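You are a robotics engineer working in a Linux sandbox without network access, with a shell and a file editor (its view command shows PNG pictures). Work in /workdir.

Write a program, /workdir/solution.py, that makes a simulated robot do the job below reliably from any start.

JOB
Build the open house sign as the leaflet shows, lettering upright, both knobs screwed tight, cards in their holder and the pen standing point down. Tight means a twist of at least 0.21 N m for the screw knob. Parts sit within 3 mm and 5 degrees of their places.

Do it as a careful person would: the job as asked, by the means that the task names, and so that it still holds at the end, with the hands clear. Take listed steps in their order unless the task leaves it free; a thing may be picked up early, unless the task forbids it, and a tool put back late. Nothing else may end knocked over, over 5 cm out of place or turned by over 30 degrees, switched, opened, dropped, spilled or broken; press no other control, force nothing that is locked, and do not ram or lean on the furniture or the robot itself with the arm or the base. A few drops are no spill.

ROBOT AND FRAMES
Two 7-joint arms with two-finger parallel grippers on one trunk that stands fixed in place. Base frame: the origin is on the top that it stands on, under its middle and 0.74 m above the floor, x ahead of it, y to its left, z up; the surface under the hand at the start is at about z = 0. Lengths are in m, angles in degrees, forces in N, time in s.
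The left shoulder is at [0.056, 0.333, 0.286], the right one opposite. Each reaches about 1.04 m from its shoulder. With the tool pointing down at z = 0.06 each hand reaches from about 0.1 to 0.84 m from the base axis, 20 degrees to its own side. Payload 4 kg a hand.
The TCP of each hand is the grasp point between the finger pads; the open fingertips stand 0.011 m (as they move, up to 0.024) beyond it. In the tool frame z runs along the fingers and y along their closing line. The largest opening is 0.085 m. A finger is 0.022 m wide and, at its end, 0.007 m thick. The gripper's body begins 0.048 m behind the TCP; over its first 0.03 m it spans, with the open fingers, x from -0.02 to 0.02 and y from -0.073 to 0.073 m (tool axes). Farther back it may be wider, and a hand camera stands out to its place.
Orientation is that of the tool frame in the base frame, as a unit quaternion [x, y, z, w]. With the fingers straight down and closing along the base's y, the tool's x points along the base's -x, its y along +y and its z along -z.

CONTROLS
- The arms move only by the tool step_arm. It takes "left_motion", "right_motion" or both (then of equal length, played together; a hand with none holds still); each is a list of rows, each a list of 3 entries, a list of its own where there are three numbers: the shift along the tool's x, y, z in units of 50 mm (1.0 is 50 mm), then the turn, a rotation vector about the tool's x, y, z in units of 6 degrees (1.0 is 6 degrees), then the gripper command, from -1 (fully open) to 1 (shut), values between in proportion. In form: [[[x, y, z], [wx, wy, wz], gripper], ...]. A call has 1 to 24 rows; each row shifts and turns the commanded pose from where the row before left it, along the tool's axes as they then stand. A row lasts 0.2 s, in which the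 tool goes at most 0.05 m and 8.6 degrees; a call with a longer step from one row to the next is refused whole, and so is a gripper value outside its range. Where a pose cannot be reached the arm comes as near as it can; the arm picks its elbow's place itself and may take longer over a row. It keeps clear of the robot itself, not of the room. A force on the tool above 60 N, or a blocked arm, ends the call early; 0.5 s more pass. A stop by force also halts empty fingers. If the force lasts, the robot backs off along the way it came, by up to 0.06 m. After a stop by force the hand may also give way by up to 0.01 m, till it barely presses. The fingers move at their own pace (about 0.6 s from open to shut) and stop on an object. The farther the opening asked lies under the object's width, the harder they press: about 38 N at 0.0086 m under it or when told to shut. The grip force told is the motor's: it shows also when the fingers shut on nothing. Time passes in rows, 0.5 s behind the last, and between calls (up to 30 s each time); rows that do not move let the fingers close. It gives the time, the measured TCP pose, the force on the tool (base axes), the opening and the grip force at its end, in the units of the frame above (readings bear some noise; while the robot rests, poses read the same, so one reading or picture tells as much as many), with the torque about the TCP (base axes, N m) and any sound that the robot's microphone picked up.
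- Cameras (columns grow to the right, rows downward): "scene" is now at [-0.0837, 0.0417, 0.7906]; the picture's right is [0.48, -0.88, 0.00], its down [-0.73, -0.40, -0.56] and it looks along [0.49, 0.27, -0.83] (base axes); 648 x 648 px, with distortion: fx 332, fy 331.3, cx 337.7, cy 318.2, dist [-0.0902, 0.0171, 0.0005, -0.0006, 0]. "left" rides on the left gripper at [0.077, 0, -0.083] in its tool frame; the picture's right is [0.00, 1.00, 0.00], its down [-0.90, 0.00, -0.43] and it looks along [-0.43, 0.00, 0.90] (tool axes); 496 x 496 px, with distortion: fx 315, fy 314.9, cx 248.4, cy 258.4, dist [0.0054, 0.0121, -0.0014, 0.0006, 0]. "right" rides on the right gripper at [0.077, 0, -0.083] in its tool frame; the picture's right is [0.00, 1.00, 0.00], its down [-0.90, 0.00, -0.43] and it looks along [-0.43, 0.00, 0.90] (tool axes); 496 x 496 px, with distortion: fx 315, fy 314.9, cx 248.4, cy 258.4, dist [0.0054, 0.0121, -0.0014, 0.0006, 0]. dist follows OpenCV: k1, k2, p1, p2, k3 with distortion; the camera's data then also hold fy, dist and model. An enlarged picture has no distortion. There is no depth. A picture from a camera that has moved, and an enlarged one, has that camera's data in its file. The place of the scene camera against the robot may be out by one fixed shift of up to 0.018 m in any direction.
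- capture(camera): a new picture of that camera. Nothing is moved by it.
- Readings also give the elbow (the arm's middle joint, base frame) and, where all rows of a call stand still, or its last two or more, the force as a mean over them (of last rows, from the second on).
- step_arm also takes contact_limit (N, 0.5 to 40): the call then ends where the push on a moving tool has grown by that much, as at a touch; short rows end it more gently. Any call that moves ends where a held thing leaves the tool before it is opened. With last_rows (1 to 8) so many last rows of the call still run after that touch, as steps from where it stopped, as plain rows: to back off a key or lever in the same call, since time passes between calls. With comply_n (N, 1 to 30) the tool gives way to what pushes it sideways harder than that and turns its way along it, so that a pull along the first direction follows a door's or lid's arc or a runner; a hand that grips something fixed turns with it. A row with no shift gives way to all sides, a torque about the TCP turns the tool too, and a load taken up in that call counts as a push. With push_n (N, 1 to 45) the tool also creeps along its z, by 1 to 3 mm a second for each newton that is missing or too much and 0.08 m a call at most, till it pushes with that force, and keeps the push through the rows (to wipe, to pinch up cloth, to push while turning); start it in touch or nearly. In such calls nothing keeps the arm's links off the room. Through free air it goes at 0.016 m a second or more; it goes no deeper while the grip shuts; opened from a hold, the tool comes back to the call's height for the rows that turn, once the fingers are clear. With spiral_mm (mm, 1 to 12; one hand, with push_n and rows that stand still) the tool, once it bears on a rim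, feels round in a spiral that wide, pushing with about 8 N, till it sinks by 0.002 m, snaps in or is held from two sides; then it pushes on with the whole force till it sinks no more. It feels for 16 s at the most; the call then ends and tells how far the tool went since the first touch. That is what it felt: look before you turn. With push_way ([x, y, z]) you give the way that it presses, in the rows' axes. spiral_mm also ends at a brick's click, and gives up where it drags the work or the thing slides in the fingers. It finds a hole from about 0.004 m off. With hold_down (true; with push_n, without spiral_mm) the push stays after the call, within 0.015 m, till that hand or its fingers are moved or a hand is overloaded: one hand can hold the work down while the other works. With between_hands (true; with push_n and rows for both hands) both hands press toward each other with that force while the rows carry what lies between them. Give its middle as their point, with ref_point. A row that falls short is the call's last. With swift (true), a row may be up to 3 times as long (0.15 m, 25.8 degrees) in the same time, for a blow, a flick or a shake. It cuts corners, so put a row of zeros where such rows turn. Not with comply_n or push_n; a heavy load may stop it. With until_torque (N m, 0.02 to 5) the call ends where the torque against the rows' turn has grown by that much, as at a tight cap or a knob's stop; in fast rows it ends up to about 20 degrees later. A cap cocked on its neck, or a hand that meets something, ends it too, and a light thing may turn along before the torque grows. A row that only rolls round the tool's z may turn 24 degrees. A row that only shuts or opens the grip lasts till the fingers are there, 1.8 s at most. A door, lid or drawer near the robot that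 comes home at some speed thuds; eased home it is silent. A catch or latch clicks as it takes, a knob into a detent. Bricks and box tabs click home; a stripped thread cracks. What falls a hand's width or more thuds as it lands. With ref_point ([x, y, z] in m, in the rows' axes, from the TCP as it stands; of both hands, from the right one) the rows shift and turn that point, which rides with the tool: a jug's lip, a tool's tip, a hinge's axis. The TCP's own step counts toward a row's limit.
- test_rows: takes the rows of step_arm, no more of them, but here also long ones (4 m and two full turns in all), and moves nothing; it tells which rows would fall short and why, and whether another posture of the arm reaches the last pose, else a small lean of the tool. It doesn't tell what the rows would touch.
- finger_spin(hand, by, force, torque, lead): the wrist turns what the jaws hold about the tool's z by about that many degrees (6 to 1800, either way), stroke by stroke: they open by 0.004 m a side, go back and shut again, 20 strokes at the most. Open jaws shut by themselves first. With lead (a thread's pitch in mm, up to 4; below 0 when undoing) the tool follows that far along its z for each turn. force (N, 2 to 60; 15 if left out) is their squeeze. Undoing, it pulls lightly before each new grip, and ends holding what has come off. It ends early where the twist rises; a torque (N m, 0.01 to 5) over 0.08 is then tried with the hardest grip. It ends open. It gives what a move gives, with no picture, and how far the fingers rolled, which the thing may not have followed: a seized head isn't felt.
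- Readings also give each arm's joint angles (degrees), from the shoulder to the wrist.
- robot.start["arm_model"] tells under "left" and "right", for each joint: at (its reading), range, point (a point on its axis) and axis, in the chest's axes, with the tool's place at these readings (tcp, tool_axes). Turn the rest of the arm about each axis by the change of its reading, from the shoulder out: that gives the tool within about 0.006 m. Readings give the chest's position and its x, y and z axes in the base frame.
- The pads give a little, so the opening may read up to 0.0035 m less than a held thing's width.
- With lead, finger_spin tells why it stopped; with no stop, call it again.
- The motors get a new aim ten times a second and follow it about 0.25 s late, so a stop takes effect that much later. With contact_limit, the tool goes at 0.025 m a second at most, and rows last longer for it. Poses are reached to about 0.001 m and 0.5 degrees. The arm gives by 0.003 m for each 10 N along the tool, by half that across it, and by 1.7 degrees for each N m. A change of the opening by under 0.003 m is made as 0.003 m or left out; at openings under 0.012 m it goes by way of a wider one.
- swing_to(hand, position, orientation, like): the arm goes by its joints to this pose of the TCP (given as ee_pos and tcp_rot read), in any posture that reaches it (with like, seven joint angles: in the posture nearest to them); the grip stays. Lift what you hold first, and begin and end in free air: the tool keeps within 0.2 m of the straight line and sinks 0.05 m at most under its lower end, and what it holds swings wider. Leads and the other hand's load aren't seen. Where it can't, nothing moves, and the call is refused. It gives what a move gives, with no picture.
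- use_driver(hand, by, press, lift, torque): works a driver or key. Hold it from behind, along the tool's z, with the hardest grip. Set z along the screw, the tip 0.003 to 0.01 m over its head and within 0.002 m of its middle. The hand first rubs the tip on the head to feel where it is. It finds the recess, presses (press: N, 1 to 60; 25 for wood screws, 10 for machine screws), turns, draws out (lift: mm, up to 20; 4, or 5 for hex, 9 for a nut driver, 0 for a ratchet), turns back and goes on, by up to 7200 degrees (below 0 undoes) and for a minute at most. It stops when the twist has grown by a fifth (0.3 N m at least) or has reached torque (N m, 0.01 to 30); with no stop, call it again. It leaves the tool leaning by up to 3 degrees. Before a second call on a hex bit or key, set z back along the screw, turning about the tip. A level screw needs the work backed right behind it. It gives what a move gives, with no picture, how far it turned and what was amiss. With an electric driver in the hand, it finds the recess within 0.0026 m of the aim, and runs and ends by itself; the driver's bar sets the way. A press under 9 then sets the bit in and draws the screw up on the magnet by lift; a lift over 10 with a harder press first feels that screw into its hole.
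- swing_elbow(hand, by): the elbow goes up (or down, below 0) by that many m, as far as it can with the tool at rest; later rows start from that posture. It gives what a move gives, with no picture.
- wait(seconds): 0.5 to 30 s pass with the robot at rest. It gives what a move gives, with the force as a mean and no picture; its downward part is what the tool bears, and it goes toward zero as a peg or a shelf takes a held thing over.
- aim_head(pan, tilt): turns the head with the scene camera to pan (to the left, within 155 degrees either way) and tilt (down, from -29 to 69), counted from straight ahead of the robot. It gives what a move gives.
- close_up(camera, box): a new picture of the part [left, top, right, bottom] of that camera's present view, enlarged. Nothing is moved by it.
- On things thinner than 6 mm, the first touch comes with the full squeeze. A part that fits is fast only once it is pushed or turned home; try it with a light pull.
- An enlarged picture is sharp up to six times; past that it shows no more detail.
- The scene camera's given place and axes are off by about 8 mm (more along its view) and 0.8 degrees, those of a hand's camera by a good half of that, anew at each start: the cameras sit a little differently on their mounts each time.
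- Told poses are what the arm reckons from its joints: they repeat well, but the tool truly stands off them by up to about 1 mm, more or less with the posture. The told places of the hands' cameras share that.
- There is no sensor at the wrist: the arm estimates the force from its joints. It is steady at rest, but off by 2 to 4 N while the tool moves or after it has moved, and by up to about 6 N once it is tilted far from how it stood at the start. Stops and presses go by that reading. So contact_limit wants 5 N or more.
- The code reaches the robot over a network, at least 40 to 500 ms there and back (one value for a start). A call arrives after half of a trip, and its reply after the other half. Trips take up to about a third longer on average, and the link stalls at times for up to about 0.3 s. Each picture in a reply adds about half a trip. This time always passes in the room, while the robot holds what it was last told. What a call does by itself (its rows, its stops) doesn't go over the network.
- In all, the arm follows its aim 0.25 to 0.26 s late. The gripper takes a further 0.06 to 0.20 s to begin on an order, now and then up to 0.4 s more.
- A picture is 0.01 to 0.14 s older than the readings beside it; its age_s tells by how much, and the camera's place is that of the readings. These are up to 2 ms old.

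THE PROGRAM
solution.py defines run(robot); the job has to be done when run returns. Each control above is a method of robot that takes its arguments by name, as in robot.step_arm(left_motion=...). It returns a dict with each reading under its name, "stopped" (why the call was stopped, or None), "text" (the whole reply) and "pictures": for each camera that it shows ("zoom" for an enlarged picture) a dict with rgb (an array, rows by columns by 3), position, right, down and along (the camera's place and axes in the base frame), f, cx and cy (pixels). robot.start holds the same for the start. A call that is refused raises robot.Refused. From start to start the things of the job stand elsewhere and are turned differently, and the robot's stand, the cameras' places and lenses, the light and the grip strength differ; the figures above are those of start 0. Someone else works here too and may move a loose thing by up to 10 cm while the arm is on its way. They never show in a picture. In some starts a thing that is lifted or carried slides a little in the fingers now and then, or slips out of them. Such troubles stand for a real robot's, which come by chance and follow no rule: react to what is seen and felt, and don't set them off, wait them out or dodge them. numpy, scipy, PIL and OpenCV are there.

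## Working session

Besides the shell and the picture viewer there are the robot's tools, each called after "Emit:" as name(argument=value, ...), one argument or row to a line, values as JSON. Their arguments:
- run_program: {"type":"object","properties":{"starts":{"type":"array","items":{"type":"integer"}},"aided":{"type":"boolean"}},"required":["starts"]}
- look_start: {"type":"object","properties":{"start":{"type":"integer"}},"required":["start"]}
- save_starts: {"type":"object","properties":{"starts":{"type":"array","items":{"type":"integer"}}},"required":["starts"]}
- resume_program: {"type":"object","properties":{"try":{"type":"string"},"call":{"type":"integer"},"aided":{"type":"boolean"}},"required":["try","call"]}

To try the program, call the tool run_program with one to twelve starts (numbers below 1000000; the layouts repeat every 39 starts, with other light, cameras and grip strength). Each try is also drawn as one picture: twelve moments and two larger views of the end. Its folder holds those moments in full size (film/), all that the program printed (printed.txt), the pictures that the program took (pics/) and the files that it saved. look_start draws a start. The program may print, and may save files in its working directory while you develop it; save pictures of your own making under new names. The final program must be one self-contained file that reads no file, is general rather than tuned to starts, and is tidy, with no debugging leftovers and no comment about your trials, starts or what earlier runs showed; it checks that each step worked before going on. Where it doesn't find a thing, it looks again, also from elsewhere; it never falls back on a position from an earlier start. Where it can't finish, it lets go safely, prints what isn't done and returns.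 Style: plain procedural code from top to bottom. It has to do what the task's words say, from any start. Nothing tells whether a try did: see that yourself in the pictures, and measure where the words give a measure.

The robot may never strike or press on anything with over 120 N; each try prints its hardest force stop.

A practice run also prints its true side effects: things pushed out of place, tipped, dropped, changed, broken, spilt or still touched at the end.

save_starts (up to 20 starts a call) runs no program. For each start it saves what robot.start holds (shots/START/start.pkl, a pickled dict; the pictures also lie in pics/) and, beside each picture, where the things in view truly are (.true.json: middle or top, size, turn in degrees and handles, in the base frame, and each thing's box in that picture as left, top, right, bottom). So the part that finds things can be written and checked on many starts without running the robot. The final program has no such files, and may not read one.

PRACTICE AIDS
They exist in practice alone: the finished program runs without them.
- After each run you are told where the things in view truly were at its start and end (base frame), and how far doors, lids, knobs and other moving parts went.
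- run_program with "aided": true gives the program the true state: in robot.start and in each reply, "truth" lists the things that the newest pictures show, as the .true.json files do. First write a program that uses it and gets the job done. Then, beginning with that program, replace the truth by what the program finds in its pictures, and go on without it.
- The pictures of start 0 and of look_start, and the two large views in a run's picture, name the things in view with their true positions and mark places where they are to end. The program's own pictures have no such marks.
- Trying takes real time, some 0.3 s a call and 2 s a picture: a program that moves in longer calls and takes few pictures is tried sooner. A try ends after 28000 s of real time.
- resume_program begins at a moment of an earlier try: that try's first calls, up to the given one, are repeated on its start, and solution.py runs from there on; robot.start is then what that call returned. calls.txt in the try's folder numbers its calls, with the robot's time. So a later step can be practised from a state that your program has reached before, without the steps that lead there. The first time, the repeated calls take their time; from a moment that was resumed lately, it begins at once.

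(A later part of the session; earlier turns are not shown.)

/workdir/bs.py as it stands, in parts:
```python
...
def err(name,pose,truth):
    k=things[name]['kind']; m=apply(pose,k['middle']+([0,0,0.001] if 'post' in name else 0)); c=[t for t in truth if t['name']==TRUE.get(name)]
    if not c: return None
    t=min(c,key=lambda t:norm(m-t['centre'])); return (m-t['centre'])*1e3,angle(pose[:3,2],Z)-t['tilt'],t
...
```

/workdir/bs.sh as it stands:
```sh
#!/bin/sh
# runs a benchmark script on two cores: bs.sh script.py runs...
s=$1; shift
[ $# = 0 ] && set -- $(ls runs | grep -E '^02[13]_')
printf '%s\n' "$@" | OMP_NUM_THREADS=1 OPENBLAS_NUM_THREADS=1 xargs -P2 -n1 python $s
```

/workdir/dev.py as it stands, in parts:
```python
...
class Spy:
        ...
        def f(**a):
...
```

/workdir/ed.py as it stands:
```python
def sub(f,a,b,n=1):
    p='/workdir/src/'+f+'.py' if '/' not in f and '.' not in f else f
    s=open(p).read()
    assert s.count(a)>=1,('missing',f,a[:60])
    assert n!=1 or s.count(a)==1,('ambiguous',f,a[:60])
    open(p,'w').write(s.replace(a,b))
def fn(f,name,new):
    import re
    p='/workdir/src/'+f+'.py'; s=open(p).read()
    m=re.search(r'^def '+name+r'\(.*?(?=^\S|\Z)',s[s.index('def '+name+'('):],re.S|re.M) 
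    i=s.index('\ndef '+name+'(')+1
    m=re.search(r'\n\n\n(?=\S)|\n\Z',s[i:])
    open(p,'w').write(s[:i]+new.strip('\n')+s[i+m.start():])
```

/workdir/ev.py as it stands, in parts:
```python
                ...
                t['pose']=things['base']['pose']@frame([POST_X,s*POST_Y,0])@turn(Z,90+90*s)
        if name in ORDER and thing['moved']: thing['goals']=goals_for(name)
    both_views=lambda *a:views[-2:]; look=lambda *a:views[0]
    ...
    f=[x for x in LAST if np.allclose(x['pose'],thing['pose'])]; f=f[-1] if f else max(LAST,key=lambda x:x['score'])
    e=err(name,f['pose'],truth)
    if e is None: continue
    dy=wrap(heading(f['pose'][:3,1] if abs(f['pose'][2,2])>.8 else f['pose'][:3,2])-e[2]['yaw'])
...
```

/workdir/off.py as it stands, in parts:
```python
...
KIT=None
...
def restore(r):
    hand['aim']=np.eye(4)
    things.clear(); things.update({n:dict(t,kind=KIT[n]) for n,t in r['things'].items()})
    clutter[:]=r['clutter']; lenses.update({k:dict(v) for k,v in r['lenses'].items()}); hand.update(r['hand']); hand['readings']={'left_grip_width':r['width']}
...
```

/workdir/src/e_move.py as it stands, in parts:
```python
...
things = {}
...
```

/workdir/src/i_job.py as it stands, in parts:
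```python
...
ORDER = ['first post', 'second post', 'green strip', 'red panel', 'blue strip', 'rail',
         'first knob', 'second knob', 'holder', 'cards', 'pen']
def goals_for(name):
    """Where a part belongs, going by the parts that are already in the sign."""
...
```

```bash
cd /workdir && python - <<'E'
from ed import *
sub('off.py',"things.update({n:dict(t,kind=KIT[n]) for n,t in r['things'].items()})","things.update({n:dict({'homes':[],'drags':0,'grasp':[],'goals':[],'done':False}|t,kind=KIT[n]) for n,t in r['things'].items()})")
E
time ./bs.sh ev.py 024_start0 024_start54 024_start59 024_start67 024_start66 024_start51 > /tmp/ev24.txt 2>&1; wc -l /tmp/ev24.txt; grep -E "BAD|NO |Trace|Error|TROUBLE" /tmp/ev24.txt | cut -c1-190
```

```text
361 /tmp/ev24.txt
024_54 INSP  42 holder      ok  sh 0.76 p 0.63 n1068 e0   6.4 err [-1.6 -0.2 -2.3] tilt  -8.7 yaw    0.3  BAD 6.3s
024_54 load  78 first knob  ok  sh 0.80 p 0.80 n 148 e0   1.3 err [ 0.9 -1.1 -7.3] tilt  -0.3 yaw    0.0  BAD 1.9s
024_0 insp 136 second knob ok  sh 0.97 p 0.95 n 190 e0   1.2 err [-0.3  1.2 -2. ] tilt   0.7 yaw    0.0  BAD 0.2s
024_54 INSP 227 green strip ok  sh 0.72 p 0.74 n 358 e0  24.7 err [-0.8  0.8  0. ] tilt -48.6 yaw  -90.0  BAD 9.5s
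024_54 INSP 236 green strip ok  sh 0.80 p 0.86 n 286 e0   1.1 err [-0.6  0.6 -1.9] tilt -48.4 yaw  -89.9  BAD 7.0s
024_0 conf 426 holder      NO  sh 0.35 p 0.76 n 509 e0   6.0 err [-0.9 -0.  -6. ] tilt  -7.0 yaw    1.3  BAD 0.0s
024_0 conf 440 holder      NO  sh 0.44 p 0.76 n 506 e0   6.4 err [-2.1 -0.3 -6. ] tilt  -7.0 yaw    0.8  BAD 0.0s
024_59 insp 244 green strip ok  sh 0.84 p 0.92 n 366 e0   1.2 err [0.4 7.2 0. ] tilt   0.0 yaw    0.1  BAD 3.3s
024_59 conf 256 red panel   ok  sh 0.62 p 0.80 n 199 e0  34.8 err [  0.5 -34.8  -0. ] tilt   0.0 yaw   -0.1  BAD 0.0s
024_0 load 455 holder      ok  sh 0.50 p 0.46 n 420 e0   7.0 err [ -0.7  -3.5 -15.6] tilt  -1.8 yaw   -0.2 corr [-0.2 -0.2 -0.2  0. ] amiss 0.18 BAD 4.4s
024_59 load 266 red panel   ok  sh 0.55 p 0.60 n 340 e0  34.7 err [  0.5 -12.7  -0.3] tilt   0.4 yaw   -0.2 corr [-0.3  0.1  0.   0.1] amiss 0.18 BAD 4.0s
024_59 load 273 red panel   ok  sh 0.54 p 0.62 n 343 e0  26.4 err [  0.  -13.9  -1.3] tilt  -0.2 yaw   -0.2  BAD 3.7s
024_0 insp 463 holder      NO  sh 0.45 p 0.50 n 543 e0   8.6 err [-2.8 -1.8 -7.5] tilt  -1.4 yaw   -1.5  BAD 6.2s
024_59 load 277 red panel   ok  sh 0.57 p 0.65 n 359 e0  25.9 err [  1.2 -13.7  -1.8] tilt  -0.5 yaw   -0.2 corr [-0.1  0.  -0.   0. ] amiss 0.26 BAD 3.9s
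024_59 load 283 red panel   ok  sh 0.45 p 0.67 n 354 e0  30.4 err [  0.7 -33.7 -11.5] tilt  -0.4 yaw   -0.5  BAD 3.7s
024_59 load 287 red panel   ok  sh 0.46 p 0.65 n 385 e0  35.7 err [  0.1 -26.9  -8.6] tilt  -0.4 yaw   -0.4 corr [-0.3  0.  -0.   0. ] amiss 0.36 BAD 4.0s
024_59 load 295 red panel   ok  sh 0.69 p 0.64 n 114 e0  36.4 err [  0.3 -10.2  -3.8] tilt   1.2 yaw   -0.2  BAD 3.1s
024_0 INSP 499 holder      ok  sh 0.67 p 0.36 n 812 e0   4.6 err [-0.6  2.9 -0. ] tilt   0.1 yaw    0.1  BAD 9.9s
024_0 conf 509 holder      NO  sh 0.43 p 0.45 n 614 e0   3.7 err [ 0.8 -1.4  3. ] tilt  -4.0 yaw    0.7  BAD 0.0s
024_67 conf 129 second knob NO  sh 0.44 p 0.81 n 224 e0   3.1 err [-0.1  2.7 -0.3] tilt  -0.0 yaw    0.6  BAD 0.0s
024_0 conf 527 holder      NO  sh 0.33 p 0.45 n 522 e0   1.9 err [ 0.7 -0.5 -1.7] tilt   1.1 yaw    0.6   0.0s
024_0 load 541 holder      ok  sh 0.37 p 0.72 n 195 e0   5.0 err [ -2.6  11.3 -26.5] tilt -62.7 yaw   -2.1 corr [ 0.2  0.1 -0.4  0. ] amiss 0.20 BAD 4.0s
024_0 load 549 holder      ok  sh 0.41 p 0.72 n 216 e0   5.2 err [ -2.6   6.4 -33.1] tilt -58.1 yaw   -2.2 corr [ 0.2 -0.  -0.4  0. ] amiss 0.18 BAD 4.0s
024_0 load 558 holder      ok  sh 0.43 p 0.50 n 502 e0  31.8 err [-2.6 -7.3 -7.9] tilt -29.7 yaw   -4.0  BAD 4.7s
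024_67 INSP 285 green strip ok  sh 0.84 p 0.84 n 637 e0   3.9 err [-0.6  3.9  0.2] tilt   0.5 yaw    0.1  BAD 13.7s
024_67 conf 301 red panel   ok  sh 0.54 p 0.91 n 222 e0   4.5 err [-0.3  4.6  0. ] tilt   0.0 yaw    0.1  BAD 0.0s
024_66 INSP 190 second knob NO  sh 0.04 p 0.00 n 261 e0 168.5 err [163.8  13.    0.5] tilt  87.4 yaw   47.5  BAD 0.9s
024_66 load 251 second knob ok  sh 0.60 p 0.92 n 184 e0   1.8 err [ 3.4  4.2 -2.3] tilt  -4.9 yaw    0.0  BAD 2.7s
024_67 INSP 419 first knob  NO  sh 0.05 p 0.00 n 243 e0 162.2 err [-111.5 -116.8   11.7] tilt -90.0 yaw    0.0  BAD 0.6s
024_67 load 499 first knob  ok  sh 0.67 p 0.90 n 123 e0  12.4 err [-0.8  0.2  0.7] tilt  28.5 yaw    0.0 corr [ 0.2  0.  -0.2  0. ] amiss 0.24 BAD 2.6s
024_67 INSP 525 first knob  NO  sh 0.05 p 0.00 n 325 e0 353.6 err [-269.9 -116.9  195.5] tilt -74.6 yaw    0.0  BAD 0.6s
024_67 INSP 547 first knob  ok  sh 0.62 p 0.96 n 290 e0   8.0 err [-0.8  0.4 -0.3] tilt  15.0 yaw  -21.9  BAD 1.5s
024_67 conf 554 first knob  ok  sh 0.66 p 0.97 n 235 e0   0.9 err [-1.2  0.4 -0.3] tilt  15.0 yaw  -21.8  BAD 0.0s
024_66 insp 390 green strip ok  sh 0.83 p 0.92 n 351 e0   0.7 err [-0.4 -3.7  0. ] tilt   0.0 yaw    0.1  BAD 3.3s
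024_66 INSP 588 holder      ok  sh 0.64 p 0.74 n 874 e0  34.3 err [-3.   1.1 -4.8] tilt   5.9 yaw    0.5  BAD 6.5s
024_66 conf 600 holder      NO  sh 0.33 p 0.87 n 592 e0   5.8 err [-3.1  0.7 -4.8] tilt   5.9 yaw    0.4  BAD 0.0s
024_51 INSP  60 first knob  ok  sh 0.61 p 0.90 n 241 e0   2.1 err [-1.  -0.2 -3.3] tilt -33.0 yaw  -72.5  BAD 1.6s
024_51 conf  67 first knob  ok  sh 0.85 p 0.94 n 198 e0   3.4 err [-1.2 -0.3 -3.3] tilt -33.0 yaw  -72.0  BAD 0.0s
024_51 load  77 first knob  ok  sh 0.54 p 0.85 n 147 e0   3.7 err [4.5 8.9 1.6] tilt -63.4 yaw  -72.3  BAD 3.0s
024_51 insp  86 first knob  NO  sh 0.58 p 0.85 n 243 e0   9.8 err [-0.4  0.5 -0.3] tilt  -1.6 yaw  -80.4   1.2s
024_51 INSP 281 red panel   NO  sh 0.44 p 0.68 n 371 e0   6.7 err [ 0.4 -3.8  0. ] tilt   0.0 yaw   -3.4  BAD 3.0s
024_51 conf 482 holder      NO  sh 0.44 p 0.72 n 511 e0   5.0 err [-0.3  0.5 -5. ] tilt  -7.0 yaw    1.5  BAD 0.0s
real	6m50.097s
user	12m6.053s
sys	0m1.088s
```

```bash
cd /workdir && python ev.py 024_start54 green 227 | cut -c1-200 && cp a.png a1.png && python ev.py 024_start59 green 244 | cut -c1-200 && cp a.png a2.png; ./lg 024_start59 235 270
```

```text
024_54 INSP 227 green strip ok  sh 0.72 p 0.74 n 358 e0  24.7 err [-0.8  0.8  0. ] tilt -48.6 yaw  -90.0  BAD 9.4s
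{'name': 'green sign strip', 'centre': [0.346, 0.687, 0.016], 'size': [0.186, 0.006, 0.03], 'yaw': -90.0, 'tilt': 114, 'foot_top_z': [0.008, 0.025]}
    (0.3452 0.6878 0.0160 yaw -90.0 tilt 65.4) sh 0.72 p 0.74 sc 0.91
    (0.3452 0.6878 0.0160 yaw -90.0 tilt 65.5) sh 0.72 p 0.74 sc 0.91
    (0.3446 0.6875 0.0141 yaw -90.0 tilt 89.9) sh 0.61 p 0.93 sc 0.85
    (0.3457 0.6876 0.0176 yaw -90.0 tilt 61.4) sh 0.64 p 0.72 sc 0.83
    (0.3449 0.6873 0.0111 yaw -89.7 tilt 89.8) sh 0.59 p 0.91 sc 0.82
    (0.3459 0.6865 0.0110 yaw -90.0 tilt 65.2) sh 0.61 p 0.79 sc 0.81
    (0.3452 0.6871 0.0110 yaw -89.7 tilt 90.0) sh 0.52 p 0.88 sc 0.76
    (0.3452 0.6871 0.0110 yaw -89.7 tilt 90.0) sh 0.52 p 0.88 sc 0.75
024_59 insp 244 green strip ok  sh 0.84 p 0.92 n 366 e0   1.2 err [0.4 7.2 0. ] tilt   0.0 yaw    0.1  BAD 3.4s
{'name': 'green sign strip', 'centre': [0.329, 0.441, 0.049], 'size': [0.186, 0.006, 0.03], 'yaw': -90.0, 'tilt': 0, 'foot_top_z': [0.034, 0.064]}
    (0.3295 0.4360 0.0483 yaw 90.1 tilt 0.3) sh 0.91 p 0.89 sc 1.13
    (0.3295 0.4400 0.0483 yaw 90.1 tilt 0.3) sh 0.91 p 0.87 sc 1.13
    (0.3295 0.4277 0.0483 yaw 90.1 tilt 0.3) sh 0.90 p 0.89 sc 1.12
    (0.3295 0.4326 0.0483 yaw 90.1 tilt 0.3) sh 0.89 p 0.88 sc 1.11
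    (0.3294 0.4482 0.0490 yaw 90.1 tilt 0.0) sh 0.84 p 0.92 sc 1.08
    (0.3294 0.4360 0.0490 yaw 90.1 tilt 0.0) sh 0.84 p 0.92 sc 1.08
    (0.3294 0.4360 0.0490 yaw 90.1 tilt 0.0) sh 0.84 p 0.92 sc 1.08
    (0.3294 0.4441 0.0490 yaw 90.1 tilt 0.0) sh 0.83 p 0.93 sc 1.07
235 379.7 fit green strip pic 234 n 1 sh 0.76 p 0.85 (0.3293 0.4396 0.1801 y90.1 t0.1) err[ 0.3 -0.4 0.1] T[y-90 t1] 
235 379.7 load moved [-0.2 -0.1 0. -0.1 0. 0. ] host shift [0. 0. 0. 0. 0. 0.] w 0.006
236 379.7 stop: step_arm contact F [-0.1, 2.2, 2.3] w 0.006
240 388.7 fit green strip pic 239 n 1 sh 0.86 p 0.88 (0.3293 0.4403 0.0493 y90.1 t1.0) err[ 0.3 -0.7 0.3] T[y-90 t0] 
240 388.7 load moved [-0.3 0. -0.2 -0.1 0.6 -0. ] host shift [0. 0. 0. 0. 0. 0.] w 0.006
240 388.7 lowered short 0.4 feel [0. 0. 0.] off [-0.21 0.59] (0.329 0.435 0.076 lean 9 cam 90) F [1.1, 1.6, 1.0]
241 390.7 grip 0.015 -> 0.0148 0.0
245 394.8 fit green strip pic 244 n 3 sh 0.84 p 0.89 (0.3294 0.4400 0.0490 y90.1 t0.0) err[ 0.4 -1. 0. ] T[y-90 t0] 
245 394.8 in place green strip [-0.5 0.5 0. -0. -0. 0.3]
245 394.8 === bring red panel
253 405.3 fit red panel pic 249 n 3 sh 0.54 p 0.67 (0.3903 0.6602 0.0510 y89.9 t0.0) err[ 0.3 -34.8 -0. ] T[y-90 t0] 
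253 405.3 plan red panel cost 1.1 tool (0.390 0.660 0.088 lean 0 cam 90) grasp [ 0. 0. 80.] to [0.33, 0.44, 0.064] t0 0.2s
256 411.8 fit red panel pic 256 n 1 sh 0.62 p 0.80 (0.3905 0.6602 0.0510 y89.9 t0.0) err[ 0.5 -34.8 -0. ] T[y-90 t0] 
256 411.8 plan red panel cost -3.4 tool (0.390 0.660 0.088 lean 0 cam 90) grasp [ 0. 0. 80.] to [0.33, 0.44, 0.064] t0 0.1s
260 417.3 grip 0.000 -> 0.0060 27.8
267 424.4 fit red panel pic 266 n 1 sh 0.48 p 0.57 (0.3303 0.4504 0.2581 y89.8 t0.1) err[ 0.3 -24.6 0.1] T[y-90 t0] amiss 0.17
267 424.4 load moved [ 9.9 0.1 -0.8 -0.3 0.2 -0.1] host shift [ 0.1 -0.3 -0. -0. 0. -0. ] w 0.006
270 430.5 stop: step_arm contact F [-0.5, 0.5, 0.2] w 0.006
Traceback (most recent call last):
 File "solution.py", line 1979, in run
 else: pickle.dump(robot.start['pictures'],open('first.pkl','wb')); _run(Spy(robot))
 ~~~~^^^^^^^^^^^^
 File "solution.py", line 1888, in run
 build()
 ~~~~~^^
 File "solution.py", line 1873, in build
 bring(name, goals_for, in_place)
 ~~~~~^^^^^^^^^^^^^^^^^^^^^^^^^^^
 File "solution.py", line 1930, in g
 try: r=f(*a,**k)
 ~^^^^^^^^
 File "solution.py", line 1797, in bring
 set_down(name)
 ~~~~~~~~^^^^^^
 File "solution.py", line 1700, in set_down
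 put(name, place)
 ~~~^^^^^^^^^^^^^
 File "solution.py", line 1930, in g
 try: r=f(*a,**k)
 ~^^^^^^^^
 File "solution.py", line 1671, in put
 if lower_into(place, correction @ seat, feel) < np.clip(0.3 * entry, 0.003, 0.006) or not entry:
 ~~~~~~~~~~^^^^^^^^^^^^^^^^^^^^^^^^^^^^^^^^
 File "solution.py", line 1930, in g
 try: r=f(*a,**k)
 ~^^^^^^^^
 File "solution.py", line 1630, in lower_into
 for left in [entry - 0.036] * (entry > 0.04) + [-0.003]:
 ~~~~~~~~~~~~~~~~^~~~~~~~~~~~~~~~
TypeError: can't multiply sequence by non-int of type 'numpy.bool'
```

View /workdir/a1.png

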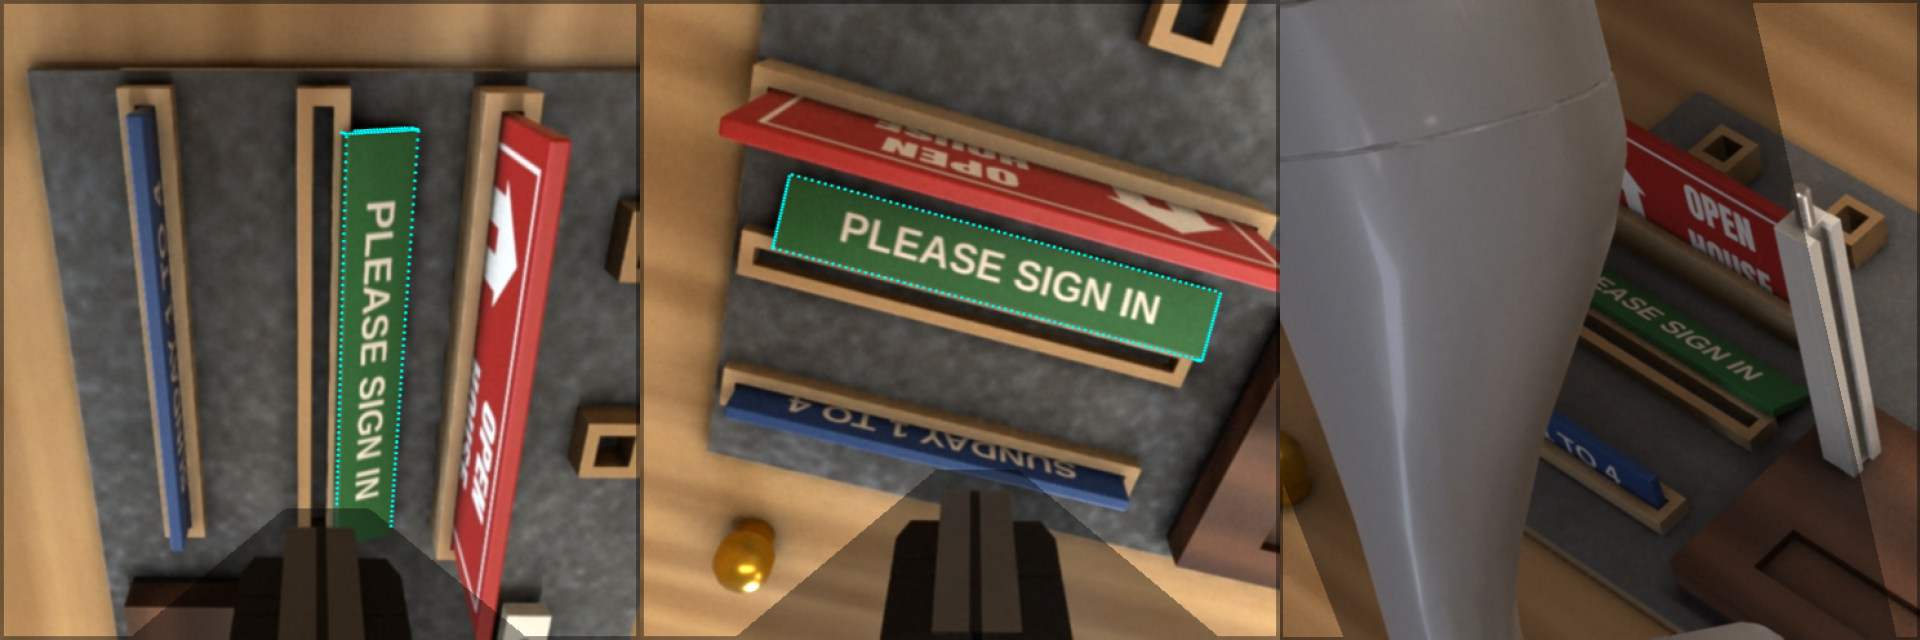

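View /workdir/a2.png

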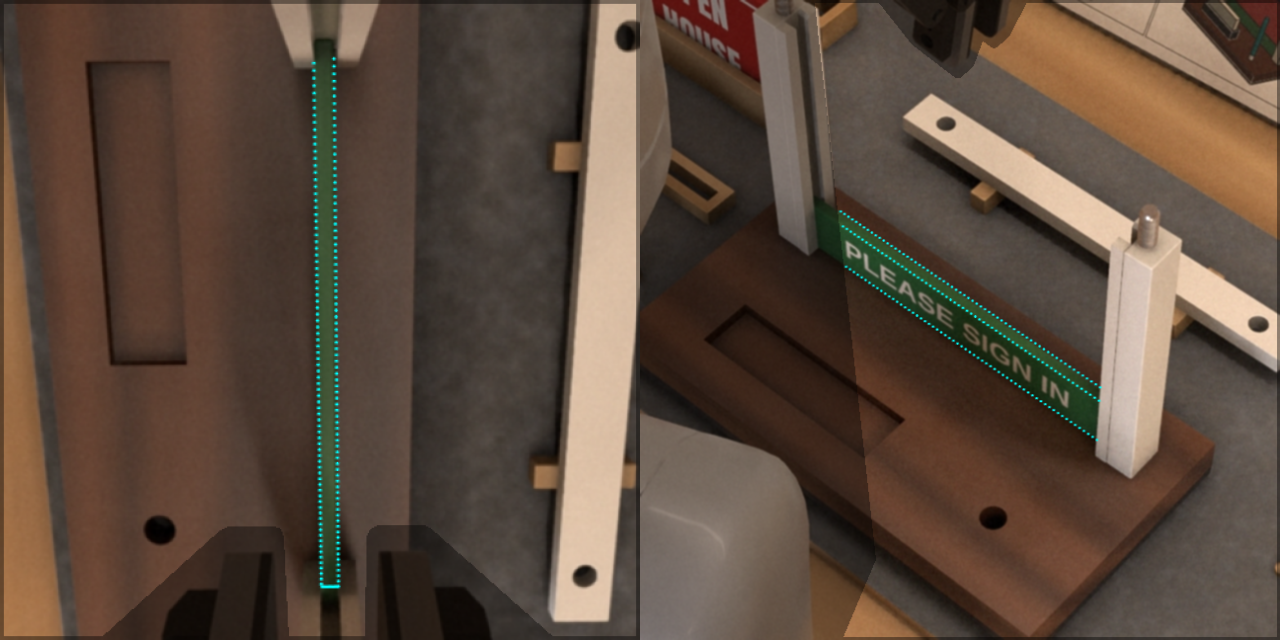

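```bash
cd /workdir && python - <<'E'
from ed import *
sub('ev.py',"        if name in ORDER and thing['moved']: thing['goals']=goals_for(name)","    if name in ORDER and thing['moved'] and not thing['goals'] and (things['rail']['moved'] or 'knob' not in name): thing['goals']=goals_for(name)")
sub('ev.py',"    e=err(name,f['pose'],truth)\n","    if ok: f=dict(f,pose=thing['pose'])\n    e=err(name,f['pose'],truth)\n")
E
python ev.py 024_start54 green | cut -c1-200;  python ev.py 024_start59 green | cut -c1-200; python ev.py 024_start54 holder 42 | cut -c1-200; cp a.png a1.png;  python ev.py 024_start59 red 249 | cut -c1-200; cp a.png a2.png
```

```text
024_54 INSP 208 green strip ok  sh 0.86 p 0.78 n 329 e0   1.0 err [0.1 0.7 0. ] tilt   0.0 yaw   -0.0   2.5s
024_54 conf 215 green strip ok  sh 0.87 p 0.93 n 199 e0   0.7 err [-0.6  0.3  0. ] tilt   0.0 yaw    0.1   0.0s
024_54 INSP 227 green strip ok  sh 0.72 p 0.74 n 358 e0  24.7 err [-0.8  0.8 -0. ] tilt   0.5 yaw  -90.0   9.7s
024_54 INSP 236 green strip ok  sh 0.80 p 0.86 n 286 e0   1.1 err [-0.6  0.6 -1.9] tilt   0.4 yaw  -89.9   7.1s
024_59 INSP 210 green strip ok  sh 0.83 p 0.86 n 328 e0   3.7 err [ 0.1 -0.2  0. ] tilt   0.0 yaw   -0.1   2.6s
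024_59 conf 218 green strip ok  sh 0.81 p 0.95 n 199 e0   0.2 err [ 0.7 -0.5  0. ] tilt   0.0 yaw    0.0   0.0s
024_59 load 228 green strip ok  sh 0.62 p 0.80 n 345 e0   0.8 err [-0.1 -0.  -0.3] tilt   0.7 yaw   -0.3 corr [-0.3  0.2  0.   0.2] amiss 0.15  3.9s
024_59 load 234 green strip ok  sh 0.76 p 0.85 n 257 e0   0.5 err [ 0.3 -0.4  0.1] tilt  -0.9 yaw    0.1   0.3s
024_59 load 239 green strip ok  sh 0.86 p 0.88 n 158 e0   0.8 err [ 0.3 -0.7  0.3] tilt   1.0 yaw    0.1   0.3s
024_59 insp 244 green strip ok  sh 0.84 p 0.92 n 366 e0   1.2 err [0.4 7.2 0. ] tilt   0.0 yaw    0.1  BAD 3.2s
024_54 INSP  42 holder      ok  sh 0.76 p 0.63 n1068 e0   6.4 err [-1.6 -0.2 -2.3] tilt  -8.7 yaw    0.3  BAD 6.9s
{'name': 'card holder', 'centre': [0.19, 0.093, 0.018], 'size': [0.1, 0.026, 0.028], 'yaw': 129.0, 'tilt': 25, 'foot_top_z': [0.0, 0.036]}
    (0.1884 0.0928 0.0157 yaw 129.3 tilt 16.3) sh 0.76 p 0.63 sc 0.96
    (0.1876 0.0925 0.0147 yaw 129.2 tilt 12.7) sh 0.67 p 0.69 sc 0.90
    (0.1908 0.0900 0.0154 yaw 129.5 tilt 16.5) sh 0.65 p 0.57 sc 0.85
    (0.1857 0.0960 0.0177 yaw 129.0 tilt 18.7) sh 0.61 p 0.66 sc 0.84
    (0.1851 0.0959 0.0151 yaw 129.4 tilt 13.4) sh 0.58 p 0.74 sc 0.84
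    (0.1913 0.0890 0.0178 yaw 129.0 tilt 18.8) sh 0.65 p 0.54 sc 0.84
    (0.1862 0.0905 0.0153 yaw 129.0 tilt 24.0) sh 0.61 p 0.60 sc 0.82
    (0.1843 0.0896 0.0132 yaw 128.9 tilt 12.9) sh 0.56 p 0.66 sc 0.79
024_59 INSP 249 red panel   ok  sh 0.82 p 0.92 n 343 e0  42.0 err [ 0.4 -0.3 -0. ] tilt   0.0 yaw   -0.0   2.8s
{'name': 'red sign panel', 'centre': [0.39, 0.695, 0.051], 'size': [0.186, 0.006, 0.086], 'yaw': -90.0, 'tilt': 0, 'foot_top_z': [0.008, 0.094]}
    (0.3904 0.6947 0.0510 yaw 90.0 tilt 0.0) sh 0.82 p 0.92 sc 1.06
    (0.3904 0.6947 0.0510 yaw 90.0 tilt 0.0) sh 0.82 p 0.92 sc 1.06
    (0.3904 0.6858 0.0510 yaw 90.0 tilt 0.0) sh 0.72 p 0.93 sc 0.97
    (0.3904 0.6858 0.0510 yaw 90.0 tilt 0.0) sh 0.72 p 0.93 sc 0.97
    (0.3904 0.6901 0.0510 yaw 90.0 tilt 0.0) sh 0.73 p 0.89 sc 0.96
    (0.3904 0.6901 0.0510 yaw 90.0 tilt 0.0) sh 0.73 p 0.89 sc 0.96
    (0.3904 0.6831 0.0510 yaw 90.0 tilt 0.0) sh 0.71 p 0.92 sc 0.95
    (0.3904 0.6831 0.0510 yaw 90.0 tilt 0.0) sh 0.71 p 0.92 sc 0.95
```

View /workdir/a1.png

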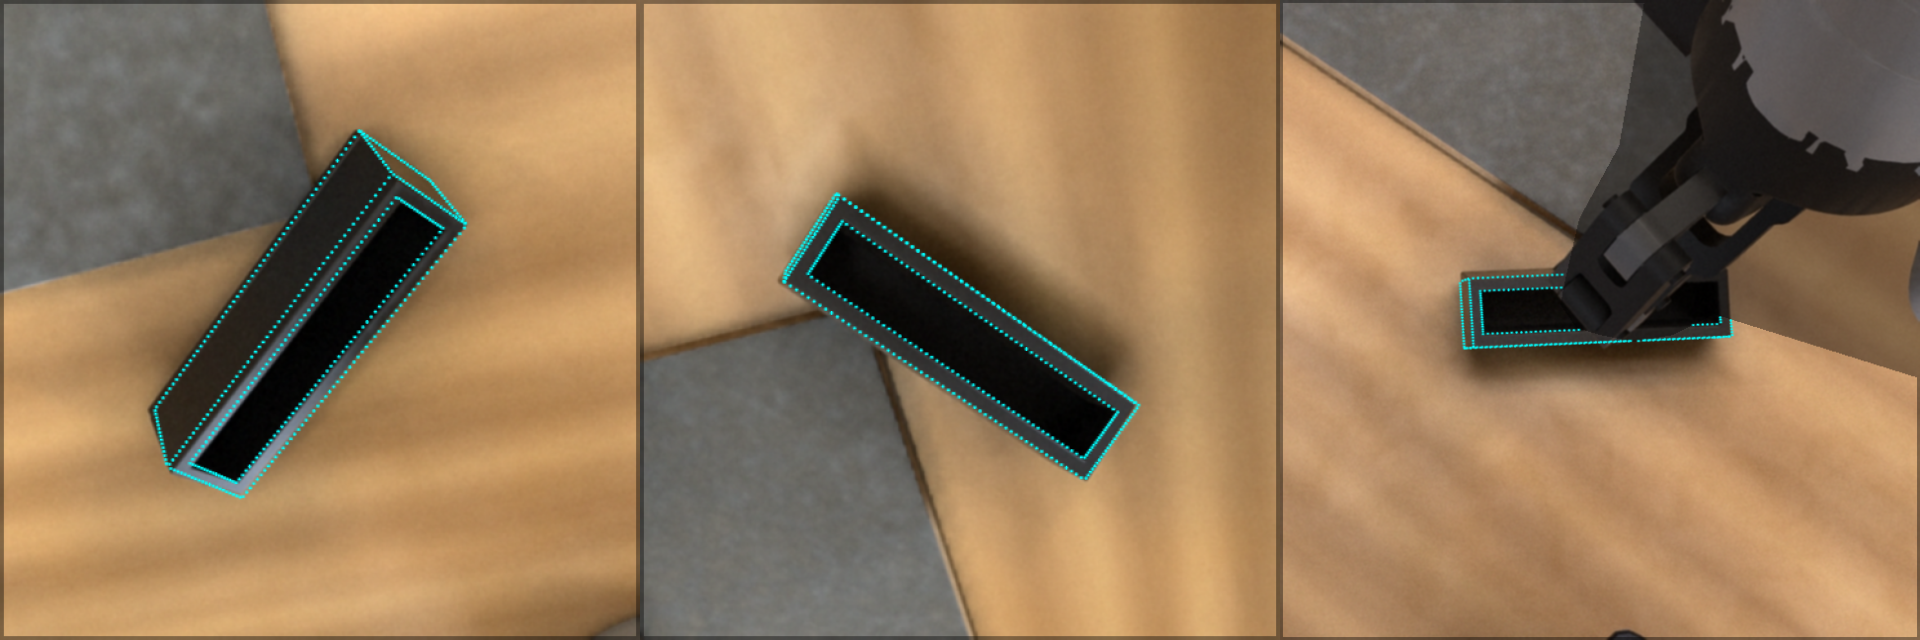

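```bash
cd /workdir && sed -i 's/for x in sorted(LAST,key=lambda x:-x\[.score.\])\[:8\]/for x in (LAST[-4:]+sorted(LAST,key=lambda x:-x["score"])[:6])/' ev.py && python ev.py 024_start59 green 244 | cut -c1-200; cat src/b_fit.py src/f_see.py
```

```text
024_59 insp 244 green strip ok  sh 0.84 p 0.92 n 366 e0   1.2 err [0.4 7.2 0. ] tilt   0.0 yaw    0.1  BAD 3.2s
{'name': 'green sign strip', 'centre': [0.329, 0.441, 0.049], 'size': [0.186, 0.006, 0.03], 'yaw': -90.0, 'tilt': 0, 'foot_top_z': [0.034, 0.064]}
    (0.3288 0.4157 0.1434 yaw 89.7 tilt 47.1) sh 0.26 p 0.18 sc 0.30
    (0.3288 0.4104 0.1472 yaw 89.6 tilt 48.4) sh 0.25 p 0.15 sc 0.29
    (0.3288 0.4065 0.1492 yaw 89.7 tilt 48.9) sh 0.25 p 0.17 sc 0.29
    (0.3295 0.4395 0.0490 yaw 90.1 tilt 0.8) sh 0.76 p 0.82 sc 0.97
    (0.3295 0.4360 0.0483 yaw 90.1 tilt 0.3) sh 0.91 p 0.89 sc 1.13
    (0.3295 0.4400 0.0483 yaw 90.1 tilt 0.3) sh 0.91 p 0.87 sc 1.13
    (0.3295 0.4277 0.0483 yaw 90.1 tilt 0.3) sh 0.90 p 0.89 sc 1.12
    (0.3295 0.4326 0.0483 yaw 90.1 tilt 0.3) sh 0.89 p 0.88 sc 1.11
    (0.3294 0.4482 0.0490 yaw 90.1 tilt 0.0) sh 0.84 p 0.92 sc 1.08
    (0.3294 0.4360 0.0490 yaw 90.1 tilt 0.0) sh 0.84 p 0.92 sc 1.08

# ---------------------------------------------------------------- fitting models to pictures

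CROWD = 60  # more points than this on a model in one picture add little: their errors are alike


def project(view, points):
    """Pixels of points given in the camera's frame."""
    return points[..., :2] / np.maximum(points[..., 2:], 1e-3) * view['f'] + view['centre']


def pick(image, uv):
    """The nearest pixels; the rim's for points outside the picture."""
    at = np.clip(uv + 0.5, 0, np.array(image.shape[1::-1]) - 1).astype(np.int32)
    return image[at[..., 1], at[..., 0]]


def edge_points(view, model, M, screens=(), step=5.0):
    """Points on the edges that show, closer on short ones; M leads into the camera's frame.

    Also gives each point's edge, with 1 in the place for outlines wherever it is one in this view."""
    E = model['edges'].copy()
    eye = np.linalg.inv(M)[:3, 3]
    sight = unit(eye - (E[:, :3] + E[:, 3:6]) / 2)
    first, second = (sight * E[:, 6:9]).sum(1) > 0, (sight * E[:, 9:12]).sum(1) > 0
    shown = np.where(E[:, 12] > 0, first != second, first | second)
    E[:, 12] = first != second
    E = E[shown & (apply(M, E[:, :3])[:, 2] > 0.02) & (apply(M, E[:, 3:6])[:, 2] > 0.02)]
    length = np.minimum(norm(project(view, apply(M, E[:, :3])) - project(view, apply(M, E[:, 3:6]))), 4000)
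    size, square = norm(E[:, :3] - E[:, 3:6]), np.abs(E[:, 6:12]).sum(1) == 2
    length *= np.where(square & (size > 0.005), np.sqrt(size.max(initial=0) / size) ** 0.8, 1)
    ends = np.cumsum(length)
    marks = np.arange(step / 2, ends[-1] if len(ends) else 0, step)
    which = np.searchsorted(ends, marks)
    E = E[which]
    points = E[:, 3:6] - ((ends[which] - marks) / length[which])[:, None] * (E[:, 3:6] - E[:, :3])
    seen = pick(view['open'], project(view, apply(M, points))) > 0
    points, E = points[seen], E[seen]
    seen = ~hidden(eye, points, model['cores'], -0.0004) & ~hidden(np.zeros(3), apply(M, points), screens, -0.0004)
    return points[seen], E[seen]


def edge_normals(view, M, points, edges):
    """The points' pixels, and the directions across their edges there, which lead out of the thing."""
    uv = project(view, apply(M, points))
    along, out = (project(view, apply(M, points + 1e-4 * unit(way))) - uv
                  for way in (edges[:, 3:6] - edges[:, :3], edges[:, 6:9] + edges[:, 9:12]))
    normal = unit(along)[:, ::-1] * [1, -1]
    return uv, np.where((normal * out).sum(1, keepdims=True) < 0, -normal, normal)


def sample(image, uv):
    uv = uv.astype(np.float32)
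    return cv2.remap(image, uv[..., 0], uv[..., 1], cv2.INTER_LINEAR, borderMode=cv2.BORDER_REPLICATE)


def nearest_edges(view, colour, edges, uv, normal, reach, scale):
    """For each point the likeliest edge across it: how far off in pixels, and how clear (0 to 1).

    An edge is likelier with the thing's colour on its inner side and, if it is an outline, not on its outer one."""
    span = int(np.ceil(reach)) + 2
    steps = np.arange(-span, span + 1)
    line = uv[:, None] + steps[None, :, None] * normal[:, None]
    side = (normal[:, ::-1] * [1, -1])[:, None]
    profile = sum(sample(view['image'], line + k * side) for k in (-2, -1, 0, 1, 2)) / 5
    slope = norm(profile[:, 2:] - profile[:, :-2])
    mid, before, after = slope[:, 1:-1], slope[:, :-2], slope[:, 2:]
    clear = mid ** 2 / (mid ** 2 + view['faint'] ** 2) * ((mid >= before) & (mid > after))
    paint = likeness(view, colour)
    inner = np.maximum(*(sample(paint, line[:, 2:-2] - k * normal[:, None]) for k in (1.5, 3)))
    outer = np.maximum(*(sample(paint, line[:, 2:-2] + k * normal[:, None]) for k in (3, 3 + 0.002 * scale)))
    suits = np.where(edges[:, 12:13] > 0, inner * (1 - 0.65 * outer), np.minimum(inner, outer))
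    suits = np.where(edges[:, 13:] > 0, suits + 0.05, 1)
    best = np.argmax(clear * suits * mid ** 0.3 * np.exp(-0.5 * (steps[2:-2] / (0.6 * reach)) ** 2), 1)
    m, b, a, clear, suits = (each[np.arange(len(uv)), best] for each in (mid, before, after, clear, suits))
    fine = np.clip(0.5 * (a - b) / np.maximum(2 * m - a - b, 1e-9), -0.5, 0.5)
    return steps[2:-2][best] + fine, clear * np.minimum(suits / 0.35, 1)


def fit(jobs, sigma, reach, step=5.0):
    """Finds the numbers x (0 give or take sigma) that lay models on their edges in pictures.

    A job is (view, model, function from x to the model's frame in the camera's, screens in the camera's frame).
    reach is how far off (m) the edges may be at first. Gives x and, for each job, how many edge points it has and found."""
    sigma = np.array(sigma, float)
    x = np.zeros(len(sigma))
    free = np.flatnonzero(sigma)
    tally = np.zeros((len(jobs), 2))
    for narrowing in (1, 0.6, 0.35, 0.2, 0.1, 0.05, 0):
        marks = []
        for k, (view, model, place, screens) in enumerate(jobs):
            M = place(x)
            points, edges = edge_points(view, model, M, screens, step)
            tally[k] = 0
            if len(points) < 4:
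                continue
            uv, normal = edge_normals(view, M, points, edges)
            scale = view['f'] / np.median(apply(M, points)[:, 2])
            pixels = np.clip(reach * narrowing * scale, 2.5, 60)
            off, clear = nearest_edges(view, model['colour'], edges, uv, normal, pixels, scale)
            tally[k] = len(off), np.sum(clear * np.exp(-0.5 * (off / max(1.2, 0.0003 * scale)) ** 2))
            marks.append((view, place, points, uv + off[:, None] * normal, normal, clear / (1 + len(off) / CROWD), pixels))
        for _ in range(3):
            H, g = np.eye(len(free)), -x[free] / sigma[free]
            for view, place, points, goal, normal, clear, pixels in marks:
                M = place(x)
                now = project(view, apply(M, points))
                miss = ((goal - now) * normal).sum(1)
                J = np.zeros((len(points), len(free)))
                for i, k in enumerate(free):
                    moved = place(x + 1e-3 * sigma * (np.arange(len(x)) == k))
                    if not np.array_equal(moved, M):
                        J[:, i] = ((project(view, apply(moved, points)) - now) * normal).sum(1) * 1e3
                weight = clear / (1 + (miss / (0.3 * pixels)) ** 2) ** 2 / (0.6 * pixels) ** 2
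                H += J.T @ (weight[:, None] * J)
                g += J.T @ (weight * miss)
            x[free] += np.linalg.solve(H, g) * sigma[free]
    return x, tally

# ---------------------------------------------------------------- pictures

# A tint is log red/green, log blue/green and log brightness, less the mat's. A colour is a set of soft rules for it:
# weights for the three, and the sums at which the rule begins to hold and holds fully.
UNCOLOURED = [([0.83, 0.55, 0], -0.2, -0.08), ([-0.83, -0.55, 0], -0.16, -0.07), ([0, -1, 0], -0.2, -0.08)]
COLOURS = {
    'walnut': [([0.83, 0.55, -0.03], 0.03, 0.09), ([-0.83, -0.55, 0], -0.35, -0.22)],
    'white': UNCOLOURED + [([1.2, -1.2, 1], 0.15, 0.5), ([-1, 1, -0.22], -0.52, -0.4), ([0, 0, 1], -0.45, 0),
                           ([-0.83, -0.55, 0], -0.09, -0.04)],
    'black': UNCOLOURED + [([0, 0, -1], -0.1, 0.8)],
    'brass': [([0, -1, 0], 0.42, 0.7), ([1, 0, 0], -0.15, 0)],
    'green': [([-0.83, -0.55, 0], 0.08, 0.28), ([0.45, -1, 0], -0.05, 0.08), ([-1, 0, 0], -0.15, -0.03)],
    'red': [([0.83, 0.55, 0], 0.16, 0.36)],
    'blue': [([0.3, 1, 0], 0.05, 0.18), ([-1, 0, 0], -0.3, -0.15)],
    'teal': [([-1, -0.6, 0], 0.1, 0.35), ([-0.45, 1, 0], -0.05, 0.08)],
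}

lenses = {}  # by camera: its error against the told pose, the doubt (m) that is left, and the mat's tint in it


def fill_hull(image, uv, value):
    corners = np.round(np.clip(uv, -20000, 20000)).astype(np.int32)
    cv2.fillConvexPoly(image, cv2.convexHull(corners), value)


def blind_spots(camera):
    """The parts of the left arm that may be in a camera's way, as groups of balls in the base frame."""
    readings = hand['readings']
    balls = balls_at(readings['left_grip_width']).astype(float)
    y, z = balls[:, 1].copy(), balls[:, 2].copy()
    balls[:, :3] = apply(tool_pose(), balls[:, :3])
    groups = [balls[(side * y >= 0) & (z > -0.085)] for side in (-1, 1)]
    if camera == 'scene':
        joints = [SHOULDER * [1, 1, 0], SHOULDER, readings['left_elbow'], balls[-1, :3]]
        groups += [np.c_[[a, b], [radius, radius]] for a, b, radius in zip(joints, joints[1:], (0.055, 0.07, 0.07))]
        groups.append(balls[z < -0.075])
    return groups


def make_view(picture, camera, blind):
    """A picture made ready for use; 'open' marks where the arm is not in the way."""
    rgb = picture['rgb'].astype(np.float32)
    image = cv2.GaussianBlur(np.sqrt(rgb + 10) / 5, (0, 0), 0.8)
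    logs = np.log(cv2.GaussianBlur(rgb, (0, 0), 0.8) + 8)
    view = dict(image=image, faint=max(1.5 * np.median(norm(image[:, 2:] - image[:, :-2])), 0.025),
                tint=np.dstack([logs[..., 0] - logs[..., 1], logs[..., 2] - logs[..., 1], logs.mean(2)]),
                camera=camera, told=told_pose(picture), f=picture['f'],
                centre=np.array([picture['cx'], picture['cy']]), open=np.zeros(rgb.shape[:2], np.uint8))
    palm = int(picture['cy'] + 0.7 * picture['f']) if camera == 'left' else len(rgb)
    view['open'][3:min(palm, len(rgb) - 3), 3:-3] = 1
    for balls in blind:
        rims = balls[:, None, :3] + (balls[:, None, 3:] + lenses[camera]['doubt']) * unit(grid(*[[-1, 0, 1]] * 3))
        points = apply(into_camera(view), rims.reshape(-1, 3))
        fill_hull(view['open'], project(view, points[points[:, 2] > 0.015]), 0)
    return view


def look(camera, points=None, margin=0.012):
    """A picture with the arm at rest, enlarged to the given points."""
    first = hand['robot'].start['pictures'][camera]
    size = full = len(first['rgb'])
    corner = np.zeros(2)
    if points is not None:
        told = tool_pose() @ MOUNT if camera == 'left' else told_pose(first)
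        seen = apply(inv(told @ lenses[camera]['error']), points)
        uv = project(dict(f=first['f'], centre=np.array([first['cx'], first['cy']])), seen)
        rim = margin * first['f'] / np.maximum(seen[:, 2:], 0.03)
        lo, hi = np.clip((uv - rim).min(0), 0, full), np.clip((uv + rim).max(0), 0, full)
        size = int(np.clip((hi - lo).max(), full / 6 + 1, full))
        corner = np.clip((lo + hi - size) / 2, 0, full - size)
    left, top = (int(c) for c in corner)
    picture = hand['robot'].close_up(camera=camera, box=[left, top, left + size, top + size])['pictures']['zoom']
    return make_view(picture, camera, blind_spots(camera))


def told_pose(picture):
    axes = np.array([picture['right'], picture['down'], picture['along']]).T
    return frame(picture['position'], Rotation.from_matrix(axes).as_matrix())


def into_camera(view):
    return inv(view['told'] @ lenses[view['camera']]['error'])


def how_like(tints, colour):
    """How surely tints (less the mat's) are of a colour, from 0 to 1."""
    rules = [(tints @ np.float32(weights) - low) / (high - low) for weights, low, high in COLOURS[colour]]
    return np.clip(np.min(rules, 0), 0, 1)


def likeness(view, colour):
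    """For each pixel, how surely it has the colour. For the mat's grey: how much less warm it is than most."""
    if colour == 'grey':
        warmth = view['tint'][..., 0] - view['tint'][..., 1]
        return np.clip((np.percentile(warmth[view['open'] > 0], 75) - warmth) / 0.3, 0, 1)
    if colour not in view:
        view[colour] = how_like(view['tint'] - lenses[view['camera']]['tint'], colour)
    return view[colour]


def known(*leave_out):
    return [thing for name, thing in things.items() if name not in leave_out and thing['pose'] is not None]


def body_points(name):
    return apply(things[name]['pose'], things[name]['kind']['skin'])


def racks():
    return [each for thing in things.values() for each in thing['rack']]


def cores(*leave_out):
    return [each for thing in known(*leave_out) for each in placed(thing['pose'], thing['kind']['cores'])]


def screens(view, *leave_out):
    """What may hide a thing, as solids in the camera's frame."""
    return placed(into_camera(view), racks() + cores('mat', *leave_out))


def unclaimed(view, solids):
    """Marks the pixels that show neither the robot nor one of the solids."""
    free = view['open'].copy()
    for S, half in solids + ROBOT_BODY * (view['camera'] == 'left'):
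        points = apply(into_camera(view), skeleton([(S, half)], 0.1))
        if (points[:, 2] > 0.02).sum() > 2:
            fill_hull(free, project(view, points[points[:, 2] > 0.02]), 0)
    return free.astype(np.float32)


def hulls(*leave_out):
    return [each for thing in known(*leave_out) for each in placed(thing['pose'], thing['kind']['hull'])]
```

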